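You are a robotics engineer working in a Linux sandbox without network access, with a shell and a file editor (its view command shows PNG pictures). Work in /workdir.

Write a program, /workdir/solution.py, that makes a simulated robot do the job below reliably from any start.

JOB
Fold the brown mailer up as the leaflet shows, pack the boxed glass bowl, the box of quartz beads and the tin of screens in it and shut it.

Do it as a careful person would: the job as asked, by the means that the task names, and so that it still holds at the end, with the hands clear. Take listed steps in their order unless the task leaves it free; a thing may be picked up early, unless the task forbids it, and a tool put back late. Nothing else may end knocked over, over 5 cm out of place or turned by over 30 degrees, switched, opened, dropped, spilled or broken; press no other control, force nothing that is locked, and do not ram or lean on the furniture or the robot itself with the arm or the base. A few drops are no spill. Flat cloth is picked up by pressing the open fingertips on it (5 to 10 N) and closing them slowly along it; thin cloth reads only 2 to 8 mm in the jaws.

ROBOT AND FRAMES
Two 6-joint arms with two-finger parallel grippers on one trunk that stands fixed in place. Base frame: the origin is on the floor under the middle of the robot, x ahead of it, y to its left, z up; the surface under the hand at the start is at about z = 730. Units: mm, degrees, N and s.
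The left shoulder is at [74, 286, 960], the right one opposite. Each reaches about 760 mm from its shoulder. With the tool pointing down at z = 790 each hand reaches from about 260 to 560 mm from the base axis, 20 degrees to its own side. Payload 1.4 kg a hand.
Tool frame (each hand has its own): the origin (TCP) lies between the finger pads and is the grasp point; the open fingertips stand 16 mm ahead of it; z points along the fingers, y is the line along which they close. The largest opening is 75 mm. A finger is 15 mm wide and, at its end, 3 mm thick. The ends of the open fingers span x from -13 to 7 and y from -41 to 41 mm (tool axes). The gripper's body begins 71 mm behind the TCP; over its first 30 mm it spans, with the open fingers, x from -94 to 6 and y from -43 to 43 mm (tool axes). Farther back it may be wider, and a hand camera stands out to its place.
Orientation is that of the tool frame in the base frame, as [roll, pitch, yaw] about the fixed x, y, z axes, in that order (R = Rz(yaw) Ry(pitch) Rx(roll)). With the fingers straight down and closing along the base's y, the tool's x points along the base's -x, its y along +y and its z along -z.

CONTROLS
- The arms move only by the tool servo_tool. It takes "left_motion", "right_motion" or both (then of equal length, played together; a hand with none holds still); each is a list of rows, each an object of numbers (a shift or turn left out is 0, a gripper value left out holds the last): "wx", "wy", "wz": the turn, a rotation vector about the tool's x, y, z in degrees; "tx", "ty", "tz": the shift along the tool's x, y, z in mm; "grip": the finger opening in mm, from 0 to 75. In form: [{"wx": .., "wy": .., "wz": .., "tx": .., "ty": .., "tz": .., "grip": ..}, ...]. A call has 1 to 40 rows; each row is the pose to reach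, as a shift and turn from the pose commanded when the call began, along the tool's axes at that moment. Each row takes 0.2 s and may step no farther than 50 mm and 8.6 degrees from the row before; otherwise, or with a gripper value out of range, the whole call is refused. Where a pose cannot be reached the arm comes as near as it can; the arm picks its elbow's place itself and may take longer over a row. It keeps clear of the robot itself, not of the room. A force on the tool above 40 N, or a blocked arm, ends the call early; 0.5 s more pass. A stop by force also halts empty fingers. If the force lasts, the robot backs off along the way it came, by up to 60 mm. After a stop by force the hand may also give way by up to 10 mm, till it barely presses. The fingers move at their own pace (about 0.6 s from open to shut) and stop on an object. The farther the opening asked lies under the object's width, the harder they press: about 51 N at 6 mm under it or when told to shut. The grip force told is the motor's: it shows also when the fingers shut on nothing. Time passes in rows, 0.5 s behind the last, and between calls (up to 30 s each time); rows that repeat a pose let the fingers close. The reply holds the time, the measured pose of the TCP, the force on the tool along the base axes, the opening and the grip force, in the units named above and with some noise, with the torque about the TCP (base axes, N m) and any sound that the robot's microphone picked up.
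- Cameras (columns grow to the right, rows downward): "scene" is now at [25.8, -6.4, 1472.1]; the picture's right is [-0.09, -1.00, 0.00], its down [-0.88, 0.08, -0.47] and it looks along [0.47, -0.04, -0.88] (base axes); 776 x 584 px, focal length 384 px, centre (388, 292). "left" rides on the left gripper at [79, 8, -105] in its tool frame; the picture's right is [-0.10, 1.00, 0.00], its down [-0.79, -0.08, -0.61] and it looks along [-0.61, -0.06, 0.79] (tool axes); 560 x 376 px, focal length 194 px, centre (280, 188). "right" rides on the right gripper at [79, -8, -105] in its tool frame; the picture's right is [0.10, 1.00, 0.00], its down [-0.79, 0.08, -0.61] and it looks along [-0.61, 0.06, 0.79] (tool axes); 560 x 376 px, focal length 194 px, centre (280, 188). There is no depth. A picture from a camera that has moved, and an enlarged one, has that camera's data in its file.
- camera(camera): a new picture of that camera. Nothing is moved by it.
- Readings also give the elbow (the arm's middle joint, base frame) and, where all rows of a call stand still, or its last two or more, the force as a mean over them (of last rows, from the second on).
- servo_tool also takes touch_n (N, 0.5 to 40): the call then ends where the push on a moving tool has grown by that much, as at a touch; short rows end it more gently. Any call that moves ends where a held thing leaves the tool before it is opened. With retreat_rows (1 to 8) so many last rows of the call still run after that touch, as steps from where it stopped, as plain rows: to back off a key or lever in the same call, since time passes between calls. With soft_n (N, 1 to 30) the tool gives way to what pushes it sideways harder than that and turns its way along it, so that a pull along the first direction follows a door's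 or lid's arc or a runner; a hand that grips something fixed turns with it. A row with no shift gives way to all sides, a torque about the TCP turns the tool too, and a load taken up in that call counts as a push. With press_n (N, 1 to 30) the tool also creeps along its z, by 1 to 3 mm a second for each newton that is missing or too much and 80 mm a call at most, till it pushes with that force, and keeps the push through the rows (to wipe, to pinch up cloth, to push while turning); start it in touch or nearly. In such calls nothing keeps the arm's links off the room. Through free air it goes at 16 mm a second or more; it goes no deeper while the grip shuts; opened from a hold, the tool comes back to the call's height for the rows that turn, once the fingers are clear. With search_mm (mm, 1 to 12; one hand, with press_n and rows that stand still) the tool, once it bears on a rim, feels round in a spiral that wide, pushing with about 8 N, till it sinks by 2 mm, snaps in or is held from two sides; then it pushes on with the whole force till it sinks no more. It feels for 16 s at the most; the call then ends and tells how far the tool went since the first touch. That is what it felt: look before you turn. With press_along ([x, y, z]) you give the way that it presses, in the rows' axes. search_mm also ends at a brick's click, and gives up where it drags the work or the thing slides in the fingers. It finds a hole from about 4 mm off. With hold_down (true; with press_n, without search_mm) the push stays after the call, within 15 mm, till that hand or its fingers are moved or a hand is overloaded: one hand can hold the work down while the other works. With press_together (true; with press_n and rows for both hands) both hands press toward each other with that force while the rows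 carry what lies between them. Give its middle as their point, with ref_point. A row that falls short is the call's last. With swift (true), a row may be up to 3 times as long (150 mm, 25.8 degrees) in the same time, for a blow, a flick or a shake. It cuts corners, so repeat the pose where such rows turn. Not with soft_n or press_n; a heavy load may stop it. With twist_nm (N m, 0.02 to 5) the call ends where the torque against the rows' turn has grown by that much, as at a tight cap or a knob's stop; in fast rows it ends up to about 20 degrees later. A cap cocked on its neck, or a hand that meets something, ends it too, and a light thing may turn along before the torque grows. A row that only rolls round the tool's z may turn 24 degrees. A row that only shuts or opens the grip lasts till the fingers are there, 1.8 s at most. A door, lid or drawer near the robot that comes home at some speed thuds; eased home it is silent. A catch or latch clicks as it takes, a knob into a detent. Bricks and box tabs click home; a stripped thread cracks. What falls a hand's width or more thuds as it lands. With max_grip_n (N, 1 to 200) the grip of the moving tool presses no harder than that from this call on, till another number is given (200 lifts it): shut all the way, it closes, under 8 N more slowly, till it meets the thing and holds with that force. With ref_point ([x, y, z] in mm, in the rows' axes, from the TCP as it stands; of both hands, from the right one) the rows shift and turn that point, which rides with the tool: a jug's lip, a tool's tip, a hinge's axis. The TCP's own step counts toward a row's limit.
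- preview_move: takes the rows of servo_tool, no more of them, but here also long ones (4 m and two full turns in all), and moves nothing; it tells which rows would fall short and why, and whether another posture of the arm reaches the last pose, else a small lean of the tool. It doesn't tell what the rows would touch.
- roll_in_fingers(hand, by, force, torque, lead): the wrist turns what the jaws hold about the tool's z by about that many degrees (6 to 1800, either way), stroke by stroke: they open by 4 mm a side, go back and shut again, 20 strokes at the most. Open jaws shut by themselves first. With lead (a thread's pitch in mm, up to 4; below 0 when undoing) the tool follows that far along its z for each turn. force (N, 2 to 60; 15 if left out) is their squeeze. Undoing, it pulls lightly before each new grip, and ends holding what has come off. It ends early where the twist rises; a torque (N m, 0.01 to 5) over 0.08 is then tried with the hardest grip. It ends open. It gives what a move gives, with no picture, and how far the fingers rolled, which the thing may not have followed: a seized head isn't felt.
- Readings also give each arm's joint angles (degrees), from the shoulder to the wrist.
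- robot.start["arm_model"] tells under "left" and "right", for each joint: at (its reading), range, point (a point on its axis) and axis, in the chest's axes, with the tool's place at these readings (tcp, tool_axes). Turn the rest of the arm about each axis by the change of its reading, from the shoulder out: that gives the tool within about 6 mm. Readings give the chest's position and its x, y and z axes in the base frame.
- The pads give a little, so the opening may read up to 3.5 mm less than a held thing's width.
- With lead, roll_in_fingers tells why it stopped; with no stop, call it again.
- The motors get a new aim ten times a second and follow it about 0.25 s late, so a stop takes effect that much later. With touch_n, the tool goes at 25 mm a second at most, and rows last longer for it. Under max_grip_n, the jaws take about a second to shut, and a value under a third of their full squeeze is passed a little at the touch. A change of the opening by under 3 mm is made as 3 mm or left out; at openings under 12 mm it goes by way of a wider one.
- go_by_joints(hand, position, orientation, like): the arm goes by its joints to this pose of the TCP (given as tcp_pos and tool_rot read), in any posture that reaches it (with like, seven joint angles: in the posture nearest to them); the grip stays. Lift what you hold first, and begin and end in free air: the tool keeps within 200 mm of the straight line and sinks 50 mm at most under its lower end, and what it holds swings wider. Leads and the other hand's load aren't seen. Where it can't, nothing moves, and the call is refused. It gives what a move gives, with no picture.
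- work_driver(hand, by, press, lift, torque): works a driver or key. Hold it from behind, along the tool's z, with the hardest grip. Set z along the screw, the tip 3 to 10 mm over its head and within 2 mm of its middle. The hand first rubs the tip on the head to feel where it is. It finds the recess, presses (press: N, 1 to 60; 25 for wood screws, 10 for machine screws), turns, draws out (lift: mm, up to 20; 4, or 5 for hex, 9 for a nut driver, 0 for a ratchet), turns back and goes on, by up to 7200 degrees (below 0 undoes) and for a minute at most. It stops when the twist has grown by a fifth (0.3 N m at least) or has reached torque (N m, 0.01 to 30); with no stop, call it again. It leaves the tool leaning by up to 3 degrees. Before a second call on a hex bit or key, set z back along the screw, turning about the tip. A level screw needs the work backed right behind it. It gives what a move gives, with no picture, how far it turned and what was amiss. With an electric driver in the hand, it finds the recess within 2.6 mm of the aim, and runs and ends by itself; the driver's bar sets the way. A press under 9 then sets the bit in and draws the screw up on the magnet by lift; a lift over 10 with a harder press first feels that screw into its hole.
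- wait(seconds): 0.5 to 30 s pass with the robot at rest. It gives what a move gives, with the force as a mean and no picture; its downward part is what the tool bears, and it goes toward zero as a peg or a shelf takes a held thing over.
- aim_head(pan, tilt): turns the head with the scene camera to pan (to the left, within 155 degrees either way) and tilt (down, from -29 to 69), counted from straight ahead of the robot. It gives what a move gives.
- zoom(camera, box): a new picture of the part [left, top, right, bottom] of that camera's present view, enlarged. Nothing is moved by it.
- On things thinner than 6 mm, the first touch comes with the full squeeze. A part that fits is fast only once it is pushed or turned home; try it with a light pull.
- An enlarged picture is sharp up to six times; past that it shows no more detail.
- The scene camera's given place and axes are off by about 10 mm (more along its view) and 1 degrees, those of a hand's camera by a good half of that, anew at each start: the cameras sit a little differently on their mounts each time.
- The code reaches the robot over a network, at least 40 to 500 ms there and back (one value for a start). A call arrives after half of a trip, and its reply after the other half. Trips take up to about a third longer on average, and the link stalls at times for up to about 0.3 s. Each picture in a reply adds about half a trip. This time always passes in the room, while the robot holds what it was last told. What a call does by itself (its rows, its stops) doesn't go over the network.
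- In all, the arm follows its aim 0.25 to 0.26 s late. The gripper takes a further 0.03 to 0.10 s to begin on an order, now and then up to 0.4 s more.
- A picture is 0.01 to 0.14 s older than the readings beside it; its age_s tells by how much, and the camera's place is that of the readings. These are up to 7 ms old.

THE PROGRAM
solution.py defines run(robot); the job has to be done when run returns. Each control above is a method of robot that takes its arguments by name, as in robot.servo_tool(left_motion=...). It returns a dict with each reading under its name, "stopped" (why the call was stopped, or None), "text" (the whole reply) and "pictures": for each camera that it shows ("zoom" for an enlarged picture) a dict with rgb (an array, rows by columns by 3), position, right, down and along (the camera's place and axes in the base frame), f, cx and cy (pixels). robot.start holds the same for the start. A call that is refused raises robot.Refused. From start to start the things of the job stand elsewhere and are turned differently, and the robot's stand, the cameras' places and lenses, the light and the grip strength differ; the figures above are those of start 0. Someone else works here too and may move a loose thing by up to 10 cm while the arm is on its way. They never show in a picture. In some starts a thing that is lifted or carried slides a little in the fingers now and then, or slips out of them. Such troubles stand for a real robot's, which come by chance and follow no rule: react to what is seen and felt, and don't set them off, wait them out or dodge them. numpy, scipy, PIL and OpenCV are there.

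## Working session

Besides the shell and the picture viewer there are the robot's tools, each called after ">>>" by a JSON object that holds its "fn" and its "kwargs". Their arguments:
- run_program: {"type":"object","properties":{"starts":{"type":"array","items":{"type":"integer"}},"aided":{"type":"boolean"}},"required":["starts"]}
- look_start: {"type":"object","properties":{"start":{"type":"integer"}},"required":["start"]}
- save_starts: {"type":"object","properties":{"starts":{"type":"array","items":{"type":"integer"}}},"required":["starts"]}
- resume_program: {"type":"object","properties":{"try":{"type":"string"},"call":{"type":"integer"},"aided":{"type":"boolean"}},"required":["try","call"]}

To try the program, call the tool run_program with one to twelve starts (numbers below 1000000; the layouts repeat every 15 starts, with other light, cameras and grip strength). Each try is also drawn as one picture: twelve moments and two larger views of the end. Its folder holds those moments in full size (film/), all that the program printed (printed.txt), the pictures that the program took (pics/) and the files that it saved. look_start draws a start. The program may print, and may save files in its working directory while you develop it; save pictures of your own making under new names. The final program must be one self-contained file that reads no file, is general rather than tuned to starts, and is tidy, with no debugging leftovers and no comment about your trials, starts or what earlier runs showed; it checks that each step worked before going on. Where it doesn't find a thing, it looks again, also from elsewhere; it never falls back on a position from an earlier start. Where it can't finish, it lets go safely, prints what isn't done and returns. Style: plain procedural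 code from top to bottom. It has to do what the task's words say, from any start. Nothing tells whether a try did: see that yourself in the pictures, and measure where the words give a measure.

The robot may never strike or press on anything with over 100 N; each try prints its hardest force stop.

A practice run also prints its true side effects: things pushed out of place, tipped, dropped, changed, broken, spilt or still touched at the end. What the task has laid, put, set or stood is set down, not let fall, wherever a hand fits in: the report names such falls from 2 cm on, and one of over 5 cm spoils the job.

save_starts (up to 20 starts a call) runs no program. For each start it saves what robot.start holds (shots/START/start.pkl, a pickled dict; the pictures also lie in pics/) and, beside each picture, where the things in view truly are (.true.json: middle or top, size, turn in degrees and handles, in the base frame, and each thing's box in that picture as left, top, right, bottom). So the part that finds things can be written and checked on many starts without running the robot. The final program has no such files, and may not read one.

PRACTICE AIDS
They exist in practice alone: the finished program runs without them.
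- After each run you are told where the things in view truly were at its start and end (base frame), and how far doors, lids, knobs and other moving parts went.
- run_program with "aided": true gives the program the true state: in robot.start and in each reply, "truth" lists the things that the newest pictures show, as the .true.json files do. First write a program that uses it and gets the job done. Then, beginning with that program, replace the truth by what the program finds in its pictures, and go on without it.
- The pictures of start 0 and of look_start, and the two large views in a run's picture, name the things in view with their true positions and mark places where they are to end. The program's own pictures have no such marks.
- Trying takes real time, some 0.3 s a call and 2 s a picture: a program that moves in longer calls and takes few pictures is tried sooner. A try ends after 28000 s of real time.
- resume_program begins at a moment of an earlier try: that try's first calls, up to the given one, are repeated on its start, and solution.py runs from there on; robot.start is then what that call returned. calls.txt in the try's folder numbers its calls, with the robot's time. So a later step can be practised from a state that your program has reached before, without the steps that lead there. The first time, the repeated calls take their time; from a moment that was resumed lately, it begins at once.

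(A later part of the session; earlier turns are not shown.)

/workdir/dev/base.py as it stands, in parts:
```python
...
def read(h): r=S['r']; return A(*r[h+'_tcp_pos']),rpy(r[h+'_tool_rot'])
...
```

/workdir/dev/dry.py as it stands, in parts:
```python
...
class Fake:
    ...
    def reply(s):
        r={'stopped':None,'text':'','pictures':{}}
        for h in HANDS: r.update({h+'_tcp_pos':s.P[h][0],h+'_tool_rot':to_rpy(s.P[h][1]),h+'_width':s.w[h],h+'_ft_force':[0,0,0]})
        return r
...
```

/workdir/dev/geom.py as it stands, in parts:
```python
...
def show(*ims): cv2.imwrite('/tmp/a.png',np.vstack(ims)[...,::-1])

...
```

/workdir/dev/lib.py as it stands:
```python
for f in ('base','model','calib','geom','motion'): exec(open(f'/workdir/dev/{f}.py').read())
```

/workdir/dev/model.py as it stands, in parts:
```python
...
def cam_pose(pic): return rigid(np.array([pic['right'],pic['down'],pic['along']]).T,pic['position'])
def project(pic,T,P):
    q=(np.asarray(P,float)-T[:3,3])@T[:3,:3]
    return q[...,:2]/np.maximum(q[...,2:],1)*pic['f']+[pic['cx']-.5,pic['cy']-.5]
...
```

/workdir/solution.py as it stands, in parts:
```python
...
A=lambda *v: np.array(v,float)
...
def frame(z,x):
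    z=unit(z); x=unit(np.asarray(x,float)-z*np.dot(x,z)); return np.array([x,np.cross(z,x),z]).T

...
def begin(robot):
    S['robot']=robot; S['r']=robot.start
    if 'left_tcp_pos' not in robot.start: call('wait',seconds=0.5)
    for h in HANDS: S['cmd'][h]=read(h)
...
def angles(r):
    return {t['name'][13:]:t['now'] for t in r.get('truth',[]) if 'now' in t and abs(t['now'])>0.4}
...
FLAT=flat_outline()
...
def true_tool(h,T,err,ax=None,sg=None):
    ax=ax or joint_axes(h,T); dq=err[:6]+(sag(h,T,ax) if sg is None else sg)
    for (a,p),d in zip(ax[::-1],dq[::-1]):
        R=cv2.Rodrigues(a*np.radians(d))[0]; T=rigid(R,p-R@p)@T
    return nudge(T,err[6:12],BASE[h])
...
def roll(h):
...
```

View /tmp/a.png

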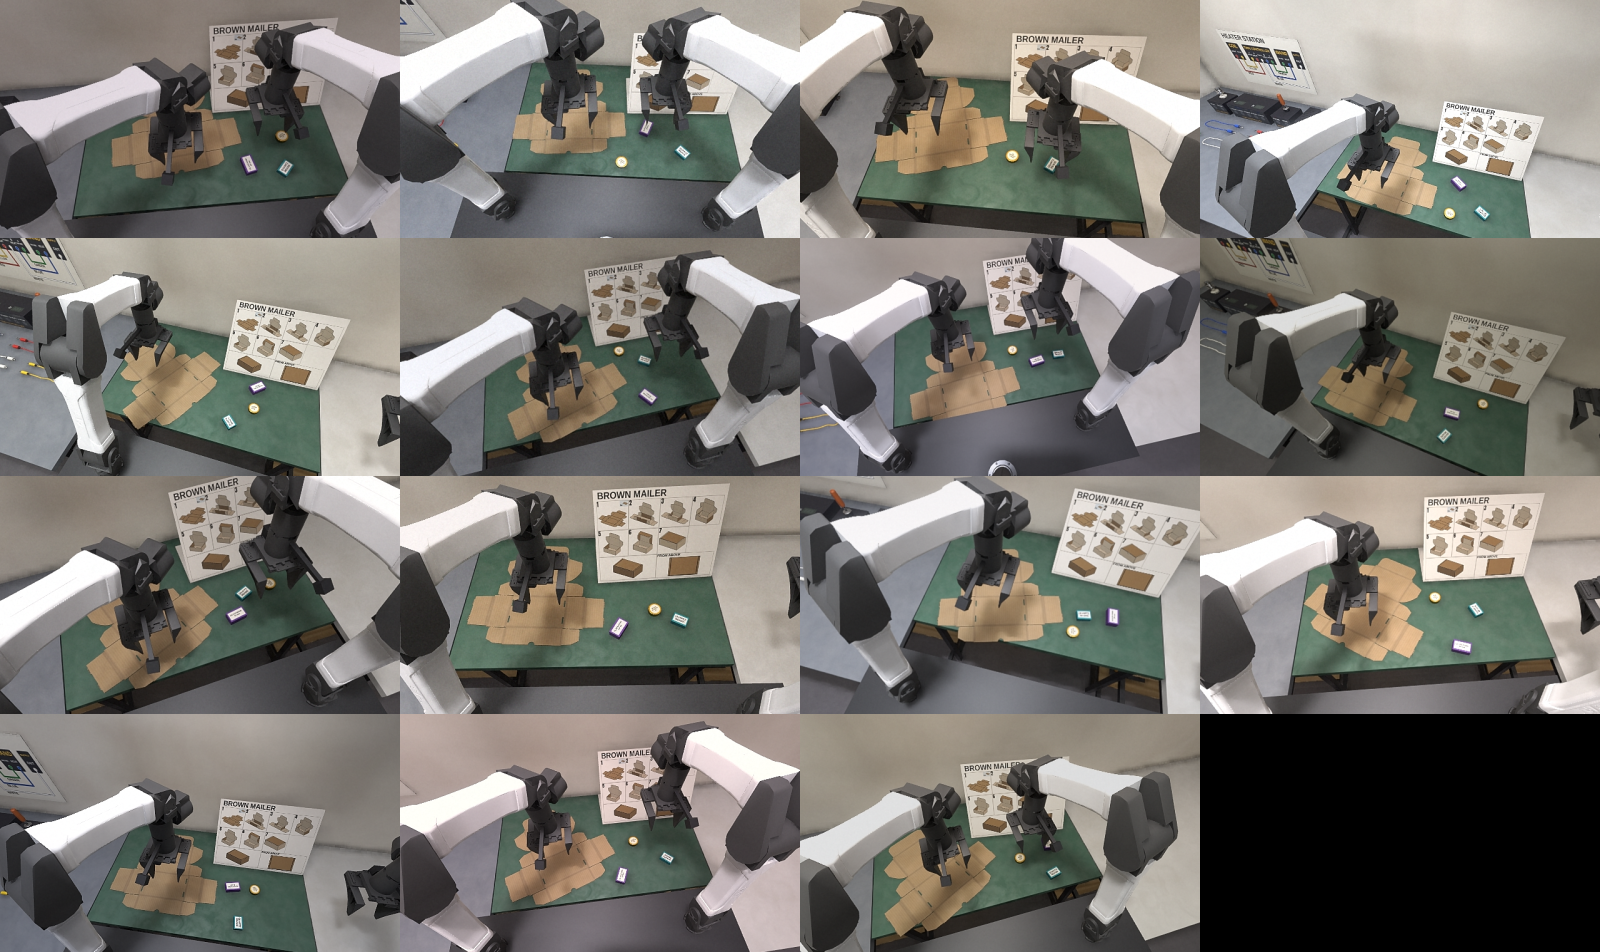

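```bash
cd /workdir; cat > /tmp/c.py <<'E'
exec(open('/workdir/dev/lib.py').read())
import json
np.set_printoptions(precision=2,suppress=True,linewidth=220)
tiles=[]
for s in range(15):
    st=pickle.load(open(f'/workdir/shots/{s}/start.pkl','rb')); p=st['pictures']['scene']; th={t['name']:t for t in json.load(open(f'/workdir/shots/{s}/pics/000_scene.true.json'))['things']}
    if s==0: print(th['mailer leaflet'],th['tin of screens'],list(p.keys()))
    g=cv2.GaussianBlur(p['rgb'].astype('f4'),(0,0),1)+4; L=np.log(g); a=L[...,0]-L[...,1]; b=L[...,2]-L[...,1]
    mat=(a<-.15)&(b<0); card=(a>.12)&(b<-.15)
    print(s,'mat',np.median(g[mat],0).round(),np.percentile(a[mat],(5,50,95)),np.percentile(b[mat],(5,50,95)),'card',np.median(g[card],0).round(),np.percentile(a[card],(5,50,95)),np.percentile(b[card],(5,50,95)))
    row=[]
    for n in ('boxed glass bowl','box of quartz beads','tin of screens'):
        if n in th:
            u,v=project(p,cam_pose(p),th[n]['centre']).astype(int); row.append(cv2.resize(p['rgb'][v-22:v+22,u-22:u+22],(100,100),interpolation=cv2.INTER_CUBIC))
        else: row.append(np.zeros((100,100,3),'u1'))
    tiles.append(np.vstack(row))
show(np.hstack(tiles))
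E
python3 /tmp/c.py; python3 -c "
import pickle
l=pickle.load(open('/workdir/runs/081_start0/log.pkl','rb')); print(l[3][2]['text'][:1500]); print(l[3][2].keys())"; ls runs/072_start0/pics | head; ls runs/009_start0/pics | wc -l
```

```text
{'name': 'mailer leaflet', 'centre': [649.0, -285.0, 863.0], 'size': [420.0, 193.0, 265.0], 'yaw': -90.0, 'tilt': 0, 'foot_top_z': [730.0, 995.0], 'box': [393, 88, 601, 240]} {'name': 'tin of screens', 'centre': [421.0, -313.0, 739.0], 'size': [44.0, 44.0, 17.0], 'yaw': -63.0, 'tilt': 0, 'foot_top_z': [730.0, 747.0], 'box': [500, 268, 521, 288]} ['position', 'right', 'down', 'along', 'f', 'cx', 'cy', 'age_s', 'rgb']
0 mat [64. 80. 71.] [-0.25 -0.21 -0.18] [-0.15 -0.12 -0.09] card [135. 110.  86.] [0.16 0.2  0.26] [-0.32 -0.26 -0.19]
1 mat [ 83. 108.  95.] [-0.29 -0.25 -0.2 ] [-0.15 -0.12 -0.09] card [163. 137. 107.] [0.13 0.16 0.22] [-0.33 -0.25 -0.2 ]
2 mat [ 87. 107.  88.] [-0.24 -0.2  -0.17] [-0.22 -0.19 -0.17] card [168. 139. 103.] [0.13 0.21 0.26] [-0.41 -0.32 -0.19]
3 mat [ 98. 128. 114.] [-0.31 -0.27 -0.2 ] [-0.14 -0.12 -0.09] card [180. 153. 120.] [0.13 0.15 0.21] [-0.35 -0.24 -0.19]
4 mat [ 90. 116. 100.] [-0.3  -0.26 -0.22] [-0.17 -0.15 -0.12] card [159. 135. 102.] [0.14 0.16 0.23] [-0.38 -0.28 -0.23]
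5 mat [68. 87. 75.] [-0.28 -0.24 -0.2 ] [-0.17 -0.14 -0.11] card [132. 110.  84.] [0.14 0.18 0.23] [-0.36 -0.27 -0.19]
6 mat [ 79. 100.  91.] [-0.27 -0.23 -0.19] [-0.12 -0.1  -0.07] card [158. 131. 105.] [0.16 0.19 0.23] [-0.26 -0.22 -0.18]
7 mat [62. 79. 64.] [-0.29 -0.25 -0.2 ] [-0.23 -0.2  -0.18] card [117.  98.  71.] [0.14 0.18 0.25] [-0.43 -0.34 -0.26]
8 mat [71. 90. 78.] [-0.27 -0.23 -0.19] [-0.16 -0.13 -0.11] card [134. 112.  88.] [0.15 0.19 0.24] [-0.35 -0.26 -0.19]
9 mat [ 84. 107.  91.] [-0.27 -0.23 -0.19] [-0.19 -0.16 -0.13] card [152. 126.  97.] [0.14 0.19 0.26] [-0.38 -0.28 -0.19]
10 mat [ 88. 115. 101.] [-0.3  -0.26 -0.21] [-0.15 -0.13 -0.11] card [158. 132. 102.] [0.14 0.17 0.23] [-0.35 -0.25 -0.19]
11 mat [100. 125. 107.] [-0.25 -0.21 -0.18] [-0.17 -0.15 -0.13] card [186. 157. 123.] [0.14 0.2  0.26] [-0.36 -0.27 -0.17]
12 mat [72. 92. 82.] [-0.29 -0.25 -0.2 ] [-0.13 -0.11 -0.08] card [133. 110.  87.] [0.14 0.18 0.23] [-0.32 -0.24 -0.19]
13 mat [ 83. 101.  89.] [-0.22 -0.18 -0.16] [-0.15 -0.12 -0.09] card [164. 130. 102.] [0.18 0.23 0.27] [-0.28 -0.24 -0.19]
14 mat [77. 98. 82.] [-0.27 -0.23 -0.18] [-0.21 -0.18 -0.15] card [150. 126.  93.] [0.14 0.18 0.23] [-0.37 -0.3  -0.23]
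clock: 868.7
left_tcp_pos: [458.8, 48.2, 959.0]
left_tool_rot: [-177.2, 30.1, 88.5]
left_ft_force: [8.1, -2.6, 2.8]
left_torque: [0.0, 0.04, -0.04]
left_width: 42.4
left_gripper_force: 0.1
left_joint angles: [26.9, 41.2, 0.0, 53.8, 73.9, 61.7, -62.5]
left_elbow: [233.0, 212.0, 1159.0]
right_tcp_pos: [364.1, -208.3, 914.2]
right_tool_rot: [169.5, 17.7, -127.0]
right_ft_force: [-1.1, 0.1, -0.7]
right_torque: [-0.06, 0.01, -0.02]
right_width: 0.0
right_gripper_force: 38.9
right_joint angles: [11.7, 12.6, 0.0, 105.2, 55.9, 70.5, -41.8]
right_elbow: [136.0, -284.0, 1217.9]
left joints allow a turn about the tool's z of: [50.0, -190.0]
chest position: [0.1, -0.0, 959.9]
chest axes: [[1.0, 0.0, 0.0], [0.0, 1.0, 0.0], [0.0, 0.0, 1.0]]
head pan, tilt: [-5.1, 62.1]
dict_keys(['stopped', 'text', 'clock', 'left_tcp_pos', 'left_tool_rot', 'left_ft_force', 'left_torque', 'left_width', 'left_gripper_force', 'left_joint angles', 'left_elbow', 'right_tcp_pos', 'right_tool_rot', 'right_ft_force', 'right_torque', 'right_width', 'right_gripper_force', 'right_joint angles', 'right_elbow', "left joints allow a turn about the tool's z of", 'chest position', 'chest axes', 'head pan, tilt', 'truth'])
330_zoom.json
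330_zoom.png
116
```

View /tmp/a.png

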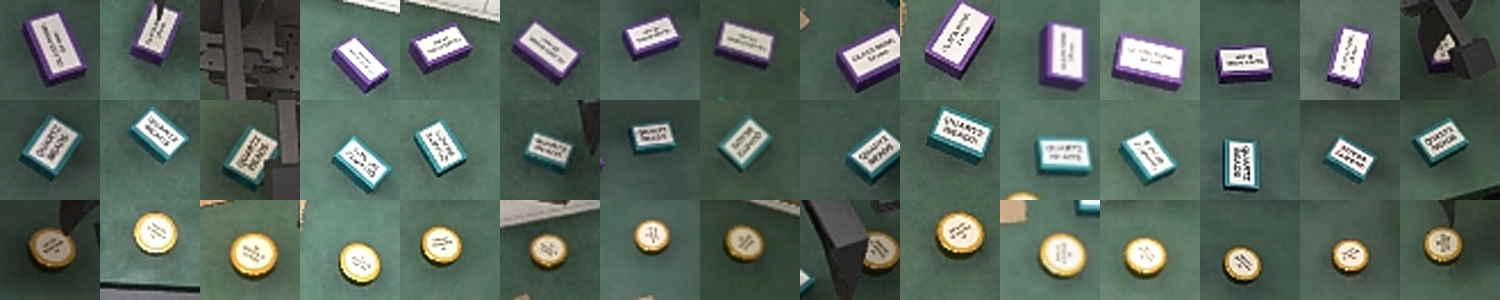

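```bash
cd /workdir/src; cat > 10_base.py <<'E'
"""Folds the brown mailer, packs the three things in it and shuts it.

Units are mm, degrees, N and s. Hand poses are given in the box frame: its origin lies on the table under
the middle of the mailer's floor, X points to the lid, Y to the left and Z up.
"""
import functools
import itertools
from collections import namedtuple
from types import SimpleNamespace

import cv2
import numpy as np
from scipy.ndimage import map_coordinates
from scipy.optimize import least_squares
from scipy.sparse.csgraph import dijkstra
from scipy.spatial import cKDTree
from scipy.spatial.distance import cdist
from scipy.spatial.transform import Rotation

HANDS = ('left', 'right')
SIDE = {'left': 1, 'right': -1}
OTHER = {'left': 'right', 'right': 'left'}
TABLE = 730.0

S = SimpleNamespace()  # what the robot knows at the moment; filled by begin()


class Trouble(Exception):
    """A step went otherwise than planned."""


# ---------------------------------------------------------------------------------------------- geometry

def vec(*values):
    return np.array(values, float)


def unit(v):
    return np.asarray(v, float) / np.linalg.norm(v)


def sind(angle):
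    return np.sin(np.radians(angle))


def cosd(angle):
    return np.cos(np.radians(angle))


def cross(a, b):
    return vec(a[1] * b[2] - a[2] * b[1], a[2] * b[0] - a[0] * b[2], a[0] * b[1] - a[1] * b[0])


def heading(angle):
    return vec(cosd(angle), sind(angle), 0)


def wrap(angle, period=360):
    return (angle + period / 2) % period - period / 2


def ramp(t, *pairs):
    """Piecewise linear function of t through the points t0, value0, t1, value1, ..."""
    return np.interp(t, pairs[0::2], pairs[1::2])


def rotation(vector):
    return cv2.Rodrigues(np.radians(np.asarray(vector, float)))[0]


def rotation_vector(R):
    return Rotation.from_matrix(R).as_rotvec(degrees=True)


def axes_from(z, x):
    z = unit(z)
    x = unit(x - z * (x @ z))
    return np.array([x, cross(z, x), z]).T


def rigid(R=np.eye(3), shift=(0, 0, 0)):
    T = np.eye(4)
    T[:3, :3], T[:3, 3] = R, shift
    return T


def inverse(T):
    return rigid(T[:3, :3].T, -T[:3, :3].T @ T[:3, 3])


def put(T, points):
    return np.asarray(points, float) @ T[:3, :3].T + T[:3, 3]


def turn_about(point, vector):
    R = rotation(vector)
    return rigid(R, point - R @ point)


def nudge(change, about=(0, 0, 0)):
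    """The motion given by three shifts and three turns about a point."""
    return rigid(shift=change[:3]) @ turn_about(vec(*about), change[3:6])


def on_table(x, y, yaw):
    return rigid(rotation((0, 0, yaw)), (x, y, TABLE))


def place_of(T):
    return vec(T[0, 3], T[1, 3], np.degrees(np.arctan2(T[1, 0], T[0, 0])))


def depth_in(polygon, points):
    """How far each point lies inside a polygon; negative outside."""
    polygon = np.float32(polygon)
    return np.array([cv2.pointPolygonTest(polygon, (float(p[0]), float(p[1])), True) for p in points])


E
cat > 20_mailer.py <<'E'
# ---------------------------------------------------------------------------------------------- the mailer

CARD = 3.0
Panel = namedtuple('Panel', 'parent hinge outward outline')
Item = namedtuple('Item', 'length width height berth')
ITEMS = {'boxed glass bowl': Item(62, 38, 24, -47),
         'box of quartz beads': Item(50, 36, 18, 47),
         'tin of screens': Item(44, 44, 17, 1)}


def make_panels():
    """The flat blank. Each panel hangs on its parent by a crease; its angle is 0 when flat and 90 when folded."""
    def whole(half):
        return half + [(x, -y) for x, y in half[::-1]]

    panels = {
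        'floor': Panel(None, None, None, whole([(-61.5, 98), (61.5, 98)])),
        'front': Panel('floor', (-61.5, 0), (-1, 0),
                       whole([(-113.5, 0), (-116.6, 7.4), (-124.3, 10.9), (-124.3, 95), (-61.5, 95)])),
        'back': Panel('floor', (61.5, 0), (1, 0), whole([(61.5, 95), (124.5, 95)])),
        'lid': Panel('back', (124.5, 0), (1, 0), whole([(124.5, 87.4), (244, 87.4)])),
        'tuck': Panel('lid', (244, 0), (1, 0),
                      whole([(244, 82.5), (280.2, 82), (289, 80.6), (295.1, 76.2), (300, 69), (301.9, 60.4)]))}
    ear = [(122, 95), (120.3, 127), (106.5, 152), (68.5, 152), (64.8, 148.2), (64.8, 95)]
    wing = [(127, 87.4), (130.4, 100.6), (139.7, 113.5), (157.1, 128.5), (178.2, 140.8), (218.3, 140.8), (236.7, 87.4)]
    for side, s in SIDE.items():
        for name, parent, outline in (
                ('front ear', 'front', [(-x, y) for x, y in ear]),
                ('back ear', 'back', ear),
                ('outer', 'floor', [(-62.7, 98), (-62.7, 161.5), (62.7, 161.5), (62.7, 98)]),
                ('top', side + ' outer', [(-58.8, 161.5), (-58.5, 168.3), (58.5, 168.3), (58.8, 161.5)]),
                ('inner', side + ' top', [(-58.5, 168.3), (-55.6, 228.5), (55.6, 228.5), (58.5, 168.3)]),
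                ('wing', 'lid', wing)):
            panels[f'{side} {name}'] = Panel(parent, (0, s * outline[0][1]), (0, s), [(x, s * y) for x, y in outline])
    return panels


PANELS = make_panels()
SLOTS = [[(a * 19.7, b * 89.4), (a * 19.7, b * 94), (a * 44.8, b * 94), (a * 44.8, b * 89.4)]
         for a in (1, -1) for b in (1, -1)]


def fold(angles):
    """For each panel, the motion that takes it from the flat blank to its place at these crease angles."""
    frames = {'floor': np.eye(4)}
    for name, (parent, hinge, outward, _) in PANELS.items():
        if parent:
            turn = vec(outward[1], -outward[0], 0) * angles.get(name, 0)
            frames[name] = frames[parent] @ turn_about(vec(*hinge, CARD / 2), turn)
    return frames


def on_panel(name, angles, point, off=0):
    """Where a point of the flat blank gets to, `off` away from the panel's outer face."""
    return put(fold(angles)[name], (*point, -off))


def border(polygon, step):
    """Points along a polygon and the outward normals there."""
    points, normals = [], []
    for a, b in zip(np.array(polygon, float), np.roll(polygon, -1, axis=0)):
        normal = unit((b[1] - a[1], a[0] - b[0]))
        normal *= -np.sign(depth_in(polygon, [(a + b) / 2 + normal * .3])[0])
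        count = max(1, int(np.linalg.norm(b - a) / step))
        points += [a + (b - a) * (i + .5) / count for i in range(count)]
        normals += [normal] * count
    return np.array(points), np.array(normals)


def depth_in_blank(points):
    return np.max([depth_in(panel.outline, points) for panel in PANELS.values()], axis=0)


def blank_outline():
    """The flat blank's edges against the mat: points on its upper face, and normals."""
    points, normals = map(np.vstack, zip(*[border(panel.outline, 4) for panel in PANELS.values()]))
    free = (depth_in_blank(points + normals * .6) < 0) & (depth_in_blank(points + normals * 4.2) < 0)
    for slot in SLOTS:
        p, n = border(slot, 4)
        points, normals, free = np.r_[points, p], np.r_[normals, -n], np.r_[free, n[:, 1] != 0]
    return np.insert(points[free], 2, CARD, axis=1), np.insert(normals[free], 2, 0, axis=1)


def dots_in(polygon, step=5):
    low, high = np.min(polygon, axis=0), np.max(polygon, axis=0)
    grid = np.mgrid[low[0]:high[0]:step, low[1]:high[1]:step].reshape(2, -1).T
    return np.r_[grid[depth_in(polygon, grid) > 1], border(polygon, step)[0]]


OUTLINE, OUTLINE_NORMALS = blank_outline()
PANEL_DOTS = {name: np.insert(dots_in(panel.outline), 2, CARD / 2, axis=1) for name, panel in PANELS.items()}


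def mailer_dots(box, angles):
    return np.vstack([put(box @ T, PANEL_DOTS[name]) for name, T in fold(angles).items()])


def item_outline(name):
    item = ITEMS[name]
    if item.length == item.width:
        return np.array([heading(a)[:2] * item.length / 2 for a in range(0, 360, 15)])
    return np.array([(1, 1), (-1, 1), (-1, -1), (1, -1)]) * (item.length / 2, item.width / 2)


def item_dots(name, place):
    return put(on_table(*place), np.insert(dots_in(item_outline(name), 8), 2, ITEMS[name].height, axis=1))


E
cat > 30_arm.py <<'E'
# ---------------------------------------------------------------------------------------------- the arms

UP = vec(0, 0, 1)
TIP = vec(0, 0, 16)
ARM_BASE = {'left': vec(60, 300, 960), 'right': vec(60, -300, 960)}
UPPER_ARM, FOREARM, FOREARM_BEND = 264, np.hypot(245, 60), np.degrees(np.arctan2(60, 245))
JOINT_LOW, JOINT_HIGH = vec(-140, -88, 26, -88, -88, -118), vec(140, 118, 175, 88, 88, 118)
UNREAD_GIVE = vec(0, .03, .06, .36, 1.15, 0)  # degrees per N m that the joint readings miss
GIVE = np.degrees(1 / vec(270, 300, 300, 18, 14.4, 10.8)) + UNREAD_GIVE
Arm = namedtuple('Arm', 'tool axes pivots')


def joints_of(hand, T):
    """The six joint angles that put the tool at T; the elbow angle drops under its limit where T is too far."""
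    x, z = T[:3, 0], T[:3, 2]
    wrist = T[:3, 3] - 166.3 * z - 44 * x - ARM_BASE[hand]
    swing = np.degrees(np.arctan2(wrist[1], wrist[0]))
    out, across = heading(swing), heading(swing + 90)
    link = unit(z - across * (z @ across))
    rise = cross(link, across)
    span = wrist - 74 * link - 20 * out
    distance = np.linalg.norm(span)
    bend = np.arccos(np.clip((distance ** 2 - UPPER_ARM ** 2 - FOREARM ** 2) / (2 * UPPER_ARM * FOREARM), -1, 1))
    shoulder = np.degrees(np.arctan2(span @ out, span[2])
                          - np.arctan2(FOREARM * np.sin(bend), UPPER_ARM + FOREARM * np.cos(bend)))
    elbow = np.degrees(bend) + FOREARM_BEND - max(0, distance - UPPER_ARM - FOREARM) / 2
    pitch = wrap(np.degrees(np.arctan2(link @ out, link[2])) - shoulder - max(elbow, FOREARM_BEND))
    return vec(swing, shoulder, elbow, pitch, np.degrees(np.arcsin(z @ across)),
               np.degrees(np.arctan2(-x @ cross(z, rise), -x @ rise)))


def arm_at(hand, q):
    """The tool's pose and the joints' axes at these joint angles."""
    out, across = heading(q[0]), heading(q[0] + 90)
    upper, fore, link = (sind(a) * out + cosd(a) * UP for a in (q[1], q[1] + q[2] - FOREARM_BEND, sum(q[1:4])))
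    shoulder = ARM_BASE[hand] + 20 * out
    elbow = shoulder + UPPER_ARM * upper
    knuckle = elbow + FOREARM * fore
    wrist = knuckle + 74 * link
    rise = cross(link, across)
    z = cosd(q[4]) * link + sind(q[4]) * across
    x = -cosd(q[5]) * rise - sind(q[5]) * cross(z, rise)
    return Arm(rigid(np.array([x, cross(z, x), z]).T, wrist + 166.3 * z + 44 * x),
               np.array([UP, across, across, across, rise, z]),
               np.array([ARM_BASE[hand], shoulder, elbow, knuckle, wrist, wrist]))


def joint_room(q):
    return np.minimum(q - JOINT_LOW, JOINT_HIGH - q).min()


def torques(arm, point, force):
    return (np.cross(point - arm.pivots, force) * arm.axes).sum(axis=1) / 1000


def sag(arm):
    """How far the wrist's joints hang beyond their readings under the hand's weight."""
    return UNREAD_GIVE * (torques(arm, put(arm.tool, (-36, 0, -96)), -6.87 * UP)
                          + torques(arm, arm.pivots[4], -3.92 * UP) * (1, 1, 1, 1, 0, 0)
                          + torques(arm, arm.pivots[3:5].mean(axis=0), -4.61 * UP) * (1, 1, 1, 1, 0, 0)
                          + torques(arm, arm.pivots[2:4].mean(axis=0), -9.61 * UP) * (1, 1, 1, 0, 0, 0)
                          + torques(arm, arm.pivots[1:3].mean(axis=0), -14.4 * UP) * (1, 1, 0, 0, 0, 0))


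def true_arm(hand, q):
    """Where the arm truly is when its joints read q. S.error holds joint, base and camera mount offsets."""
    error = S.error[hand]
    arm = arm_at(hand, q + error[:6] + sag(arm_at(hand, q)))
    base = nudge(error[6:12], ARM_BASE[hand])
    return Arm(base @ arm.tool, arm.axes, put(base, arm.pivots))


def read_joints(hand):
    R = Rotation.from_euler('xyz', S.reply[hand + '_tool_rot'], degrees=True).as_matrix()
    return joints_of(hand, rigid(R, S.reply[hand + '_tcp_pos']))


def jaws(hand):
    return S.reply[hand + '_width']


@functools.lru_cache(None)
def hand_balls(hand, width):
    """Balls (x, y, z, radius) that fill the fingers, the gripper's body and the camera, in the tool frame."""
    balls = []
    for z in (14, 10, 6, 1, -4, -10, -17, -25, -33, -42, -52, -62):
        thick = ramp(z, -60, 27, -12, 7, 16, 2.6)
        r = min(thick / 2, 7)
        heel = ramp(z, -55, -94, -40, -55, 16, -6)
        for x in np.linspace(heel + r, 7 - r, int((7 - heel) / max(r * 1.6, 4)) + 2):
            balls += [(x, s * (width / 2 + y), z, r) for s in (1, -1) for y in {r, thick - r}]
    balls += [(x, y, -79, 9) for x in np.linspace(-86, -2, 7) for y in np.linspace(-35, 35, 6)]
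    balls += [(-44, 0, z, 31) for z in (-110, -130, -150)] + [(-88, 0, -93, 9)]
    balls += [(x, 0, -122, 6) for x in range(-10, 80, 10)]
    balls += [(83 + x, 8 * SIDE[hand] + y, -115, 14) for x in (-7, 7) for y in (-9, 9)]
    return np.array(balls)


def arm_balls(hand, arm, width):
    """Balls that fill the hand, wrist and forearm, in the base frame."""
    balls = hand_balls(hand, round(width))
    elbow, knuckle, wrist = arm.pivots[2:5]
    link, rise = unit(wrist - knuckle), arm.axes[4]
    return np.r_[np.c_[put(arm.tool, balls[:, :3]), balls[:, 3]],
                 [(*(knuckle + link * (102 * t - 27) + rise * (10 + 61 * t)), 32) for t in np.linspace(0, 1, 5)],
                 [(*(knuckle + 52 * link), 41)],
                 [(*p, 30) for p in np.linspace(knuckle, elbow, 9)]]


def upper_arm_balls(arm):
    base, shoulder, elbow = arm.pivots[:3]
    return np.array([(*p, 45) for p in np.linspace(shoulder, elbow, 7)] + [(*(base - 40 * UP), 55)])


def present_balls(hand):
    arm = true_arm(hand, read_joints(hand))
    return np.r_[arm_balls(hand, arm, jaws(hand)), upper_arm_balls(arm)]


def gap_between(balls, others):
    return (cdist(balls[:, :3], others[:, :3]) - balls[:, 3:] - others[:, 3]).min()


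E
cat > /tmp/t.py <<'E'
import glob,time
exec(open('/workdir/dev/lib.py').read()); old=dict(globals())
N={}
for f in sorted(glob.glob('/workdir/src/[123]*.py')): exec(open(f).read(),N)
err=pickle.load(open('/workdir/runs/009_start0/err.pkl','rb')); N['S'].error=err; print(err)
rng=np.random.default_rng(0)
for i in range(4):
    q=A(-20,40,80,30,10,20)+rng.normal(size=6)*20; T=N['arm_at']('left',q).tool
    print(np.abs(N['joints_of']('left',T)-q).max(),np.abs(true_tool('left',T,err['left'])-N['true_arm']('left',q).tool).max())
t=time.time()
for i in range(200): N['arm_balls']('left',N['true_arm']('left',q),0)
print((time.time()-t)/200,len(N['OUTLINE']),len(FLAT[0]),len(N['hand_balls']('left',0)))
st=pickle.load(open('/workdir/shots/0/start.pkl','rb')); print([j['range'] for j in st['arm_model']['left']['joints']] if 'joints' in st['arm_model']['left'] else st['arm_model']['left'])
import json
for s in range(15):
    th={t['name']:t for t in json.load(open(f'/workdir/shots/{s}/pics/000_scene.true.json'))['things']}; print(th['mailer leaflet']['yaw'],end=' ')
E
python3 /tmp/t.py; grep -n "def " /workdir/runs/009_start0/solution.py | tail -8; sed -n '/^def run/,$p' /workdir/runs/009_start0/solution.py | head -40
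```

```text
{'left': array([-0. , -0. , -0.3, -1.8,  0.6,  0.1, -8.3, -2.6, -1.2,  0.1, -0.7,  0. ,  6.6, -1.9,  0.6,  0.4, -0.3,  1. ]), 'right': array([ 0.1,  0.1,  0.3,  0.5,  0. , -2.6,  7.1,  1. , -0.3, -0.1, -0.7,  0.1,  2.9, -2.9,  2.1,  0.7, -0.4, -0.5])}
1.4210854715202004e-14 0.0009708964232686412
4.263256414560601e-14 0.0016796823840650177
2.1316282072803006e-14 0.0012920618212319823
4.263256414560601e-14 0.0009124125279527107
0.0006278491020202636 491 438 305
{'at': [45.03, 19.36, 0.0, 90.5, 69.91, 90.22, 44.71], 'range': [[-148.0, 173.0], [-88.0, 118.0], [0.0, 0.0], [2.0, 175.0], [-88.0, 88.0], [2.0, 178.0], [-118.0, 118.0]], 'point': [[60.0, 300.0, -40.9], [74.1, 285.8, 0.0], [74.1, 285.8, 0.0], [136.0, 223.9, 249.1], [313.2, 46.5, 222.3], [341.4, 18.4, 148.4], [313.7, 46.3, 113.0]], 'axis': [[0.0, 0.0, -1.0], [0.7074, 0.7068, 0.0], [0.0, 0.0, 0.0], [0.7074, 0.7068, 0.0], [0.7074, 0.7068, 0.0], [0.7068, -0.7074, 0.004], [-0.0055, 0.0001, 1.0]], 'slides': [False, False, False, False, False, False, False], 'tcp': [270.4, 46.5, -18.3], 'tool_axes': [[-1.0, 0.0055, -0.0055], [0.0055, 1.0, 0.0], [0.0055, -0.0001, -1.0]]}
-90.0 -88.0 53:def rows(h,path):
60:def move(paths,step=30,turn=8,**kw):
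70:def zoom_at(P,mm,cam=None,name='scene'):
75:def extra(r):
77:def angles(r):
79:def box_truth(r):
82:def say(tag,h):
85:def run(robot):
def run(robot):
    begin(robot); log=[]
    c,yaw,_=box_truth(robot.start); O=A(c[0],c[1],730)
    rng=np.random.default_rng(5)
    park={'left':(A(230,540,1000),rpy([180,0,-130])),'right':(A(230,-540,1000),rpy([180,0,130]))}
    for h in HANDS: jump(h,*park[h])
    S['cam']=call('camera',camera='scene')['pictures']['scene']
    z=zoom_at(O+A(80,0,0),320); log.append(('scene',dict(S['r']),z['pictures']['zoom'],robot.start['truth']))
    for h in HANDS:
        n=0
        while n<26:
            tip=O+A(rng.uniform(-120,80),rng.uniform(-130,130),rng.uniform(30,160))
            e=unit((tip-BASE[h])*[1,1,0]); z=A(0,0,-1)+e*rng.uniform(-.2,.9)+np.cross(e,[0,0,1])*rng.uniform(-.6,.6)
            R=frame(z,rot([0,0,1],rng.uniform(-100,100))@-e); P=tip-16*R[:,2]
            q,m=ik(h,P,R)
            if m<5 or (P-166*R[:,2]-44*R[:,0])[0]<220: continue
            try: jump(h,P,R)
            except robot.Refused as e: print(e); continue
            if n==0: move({h:[(P,R,0)]})
            r=call('camera',camera=h); n+=1
            log.append((h,dict(S['r']),r['pictures'][h],(P,R)))
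        jump(h,*park[h])
    pickle.dump(log,open('cal.pkl','wb'))
    print(box_truth(call('camera',camera='scene')))<string>:39: RuntimeWarning: invalid value encountered in divide
Traceback (most recent call last):
  File "/tmp/t.py", line 16, in <module>
    th={t['name']:t for t in json.load(open(f'/workdir/shots/{s}/pics/000_scene.true.json'))['things']}; print(th['mailer leaflet']['yaw'],end=' ')
                                                                                                               ~~^^^^^^^^^^^^^^^^^^
KeyError: 'mailer leaflet'
```

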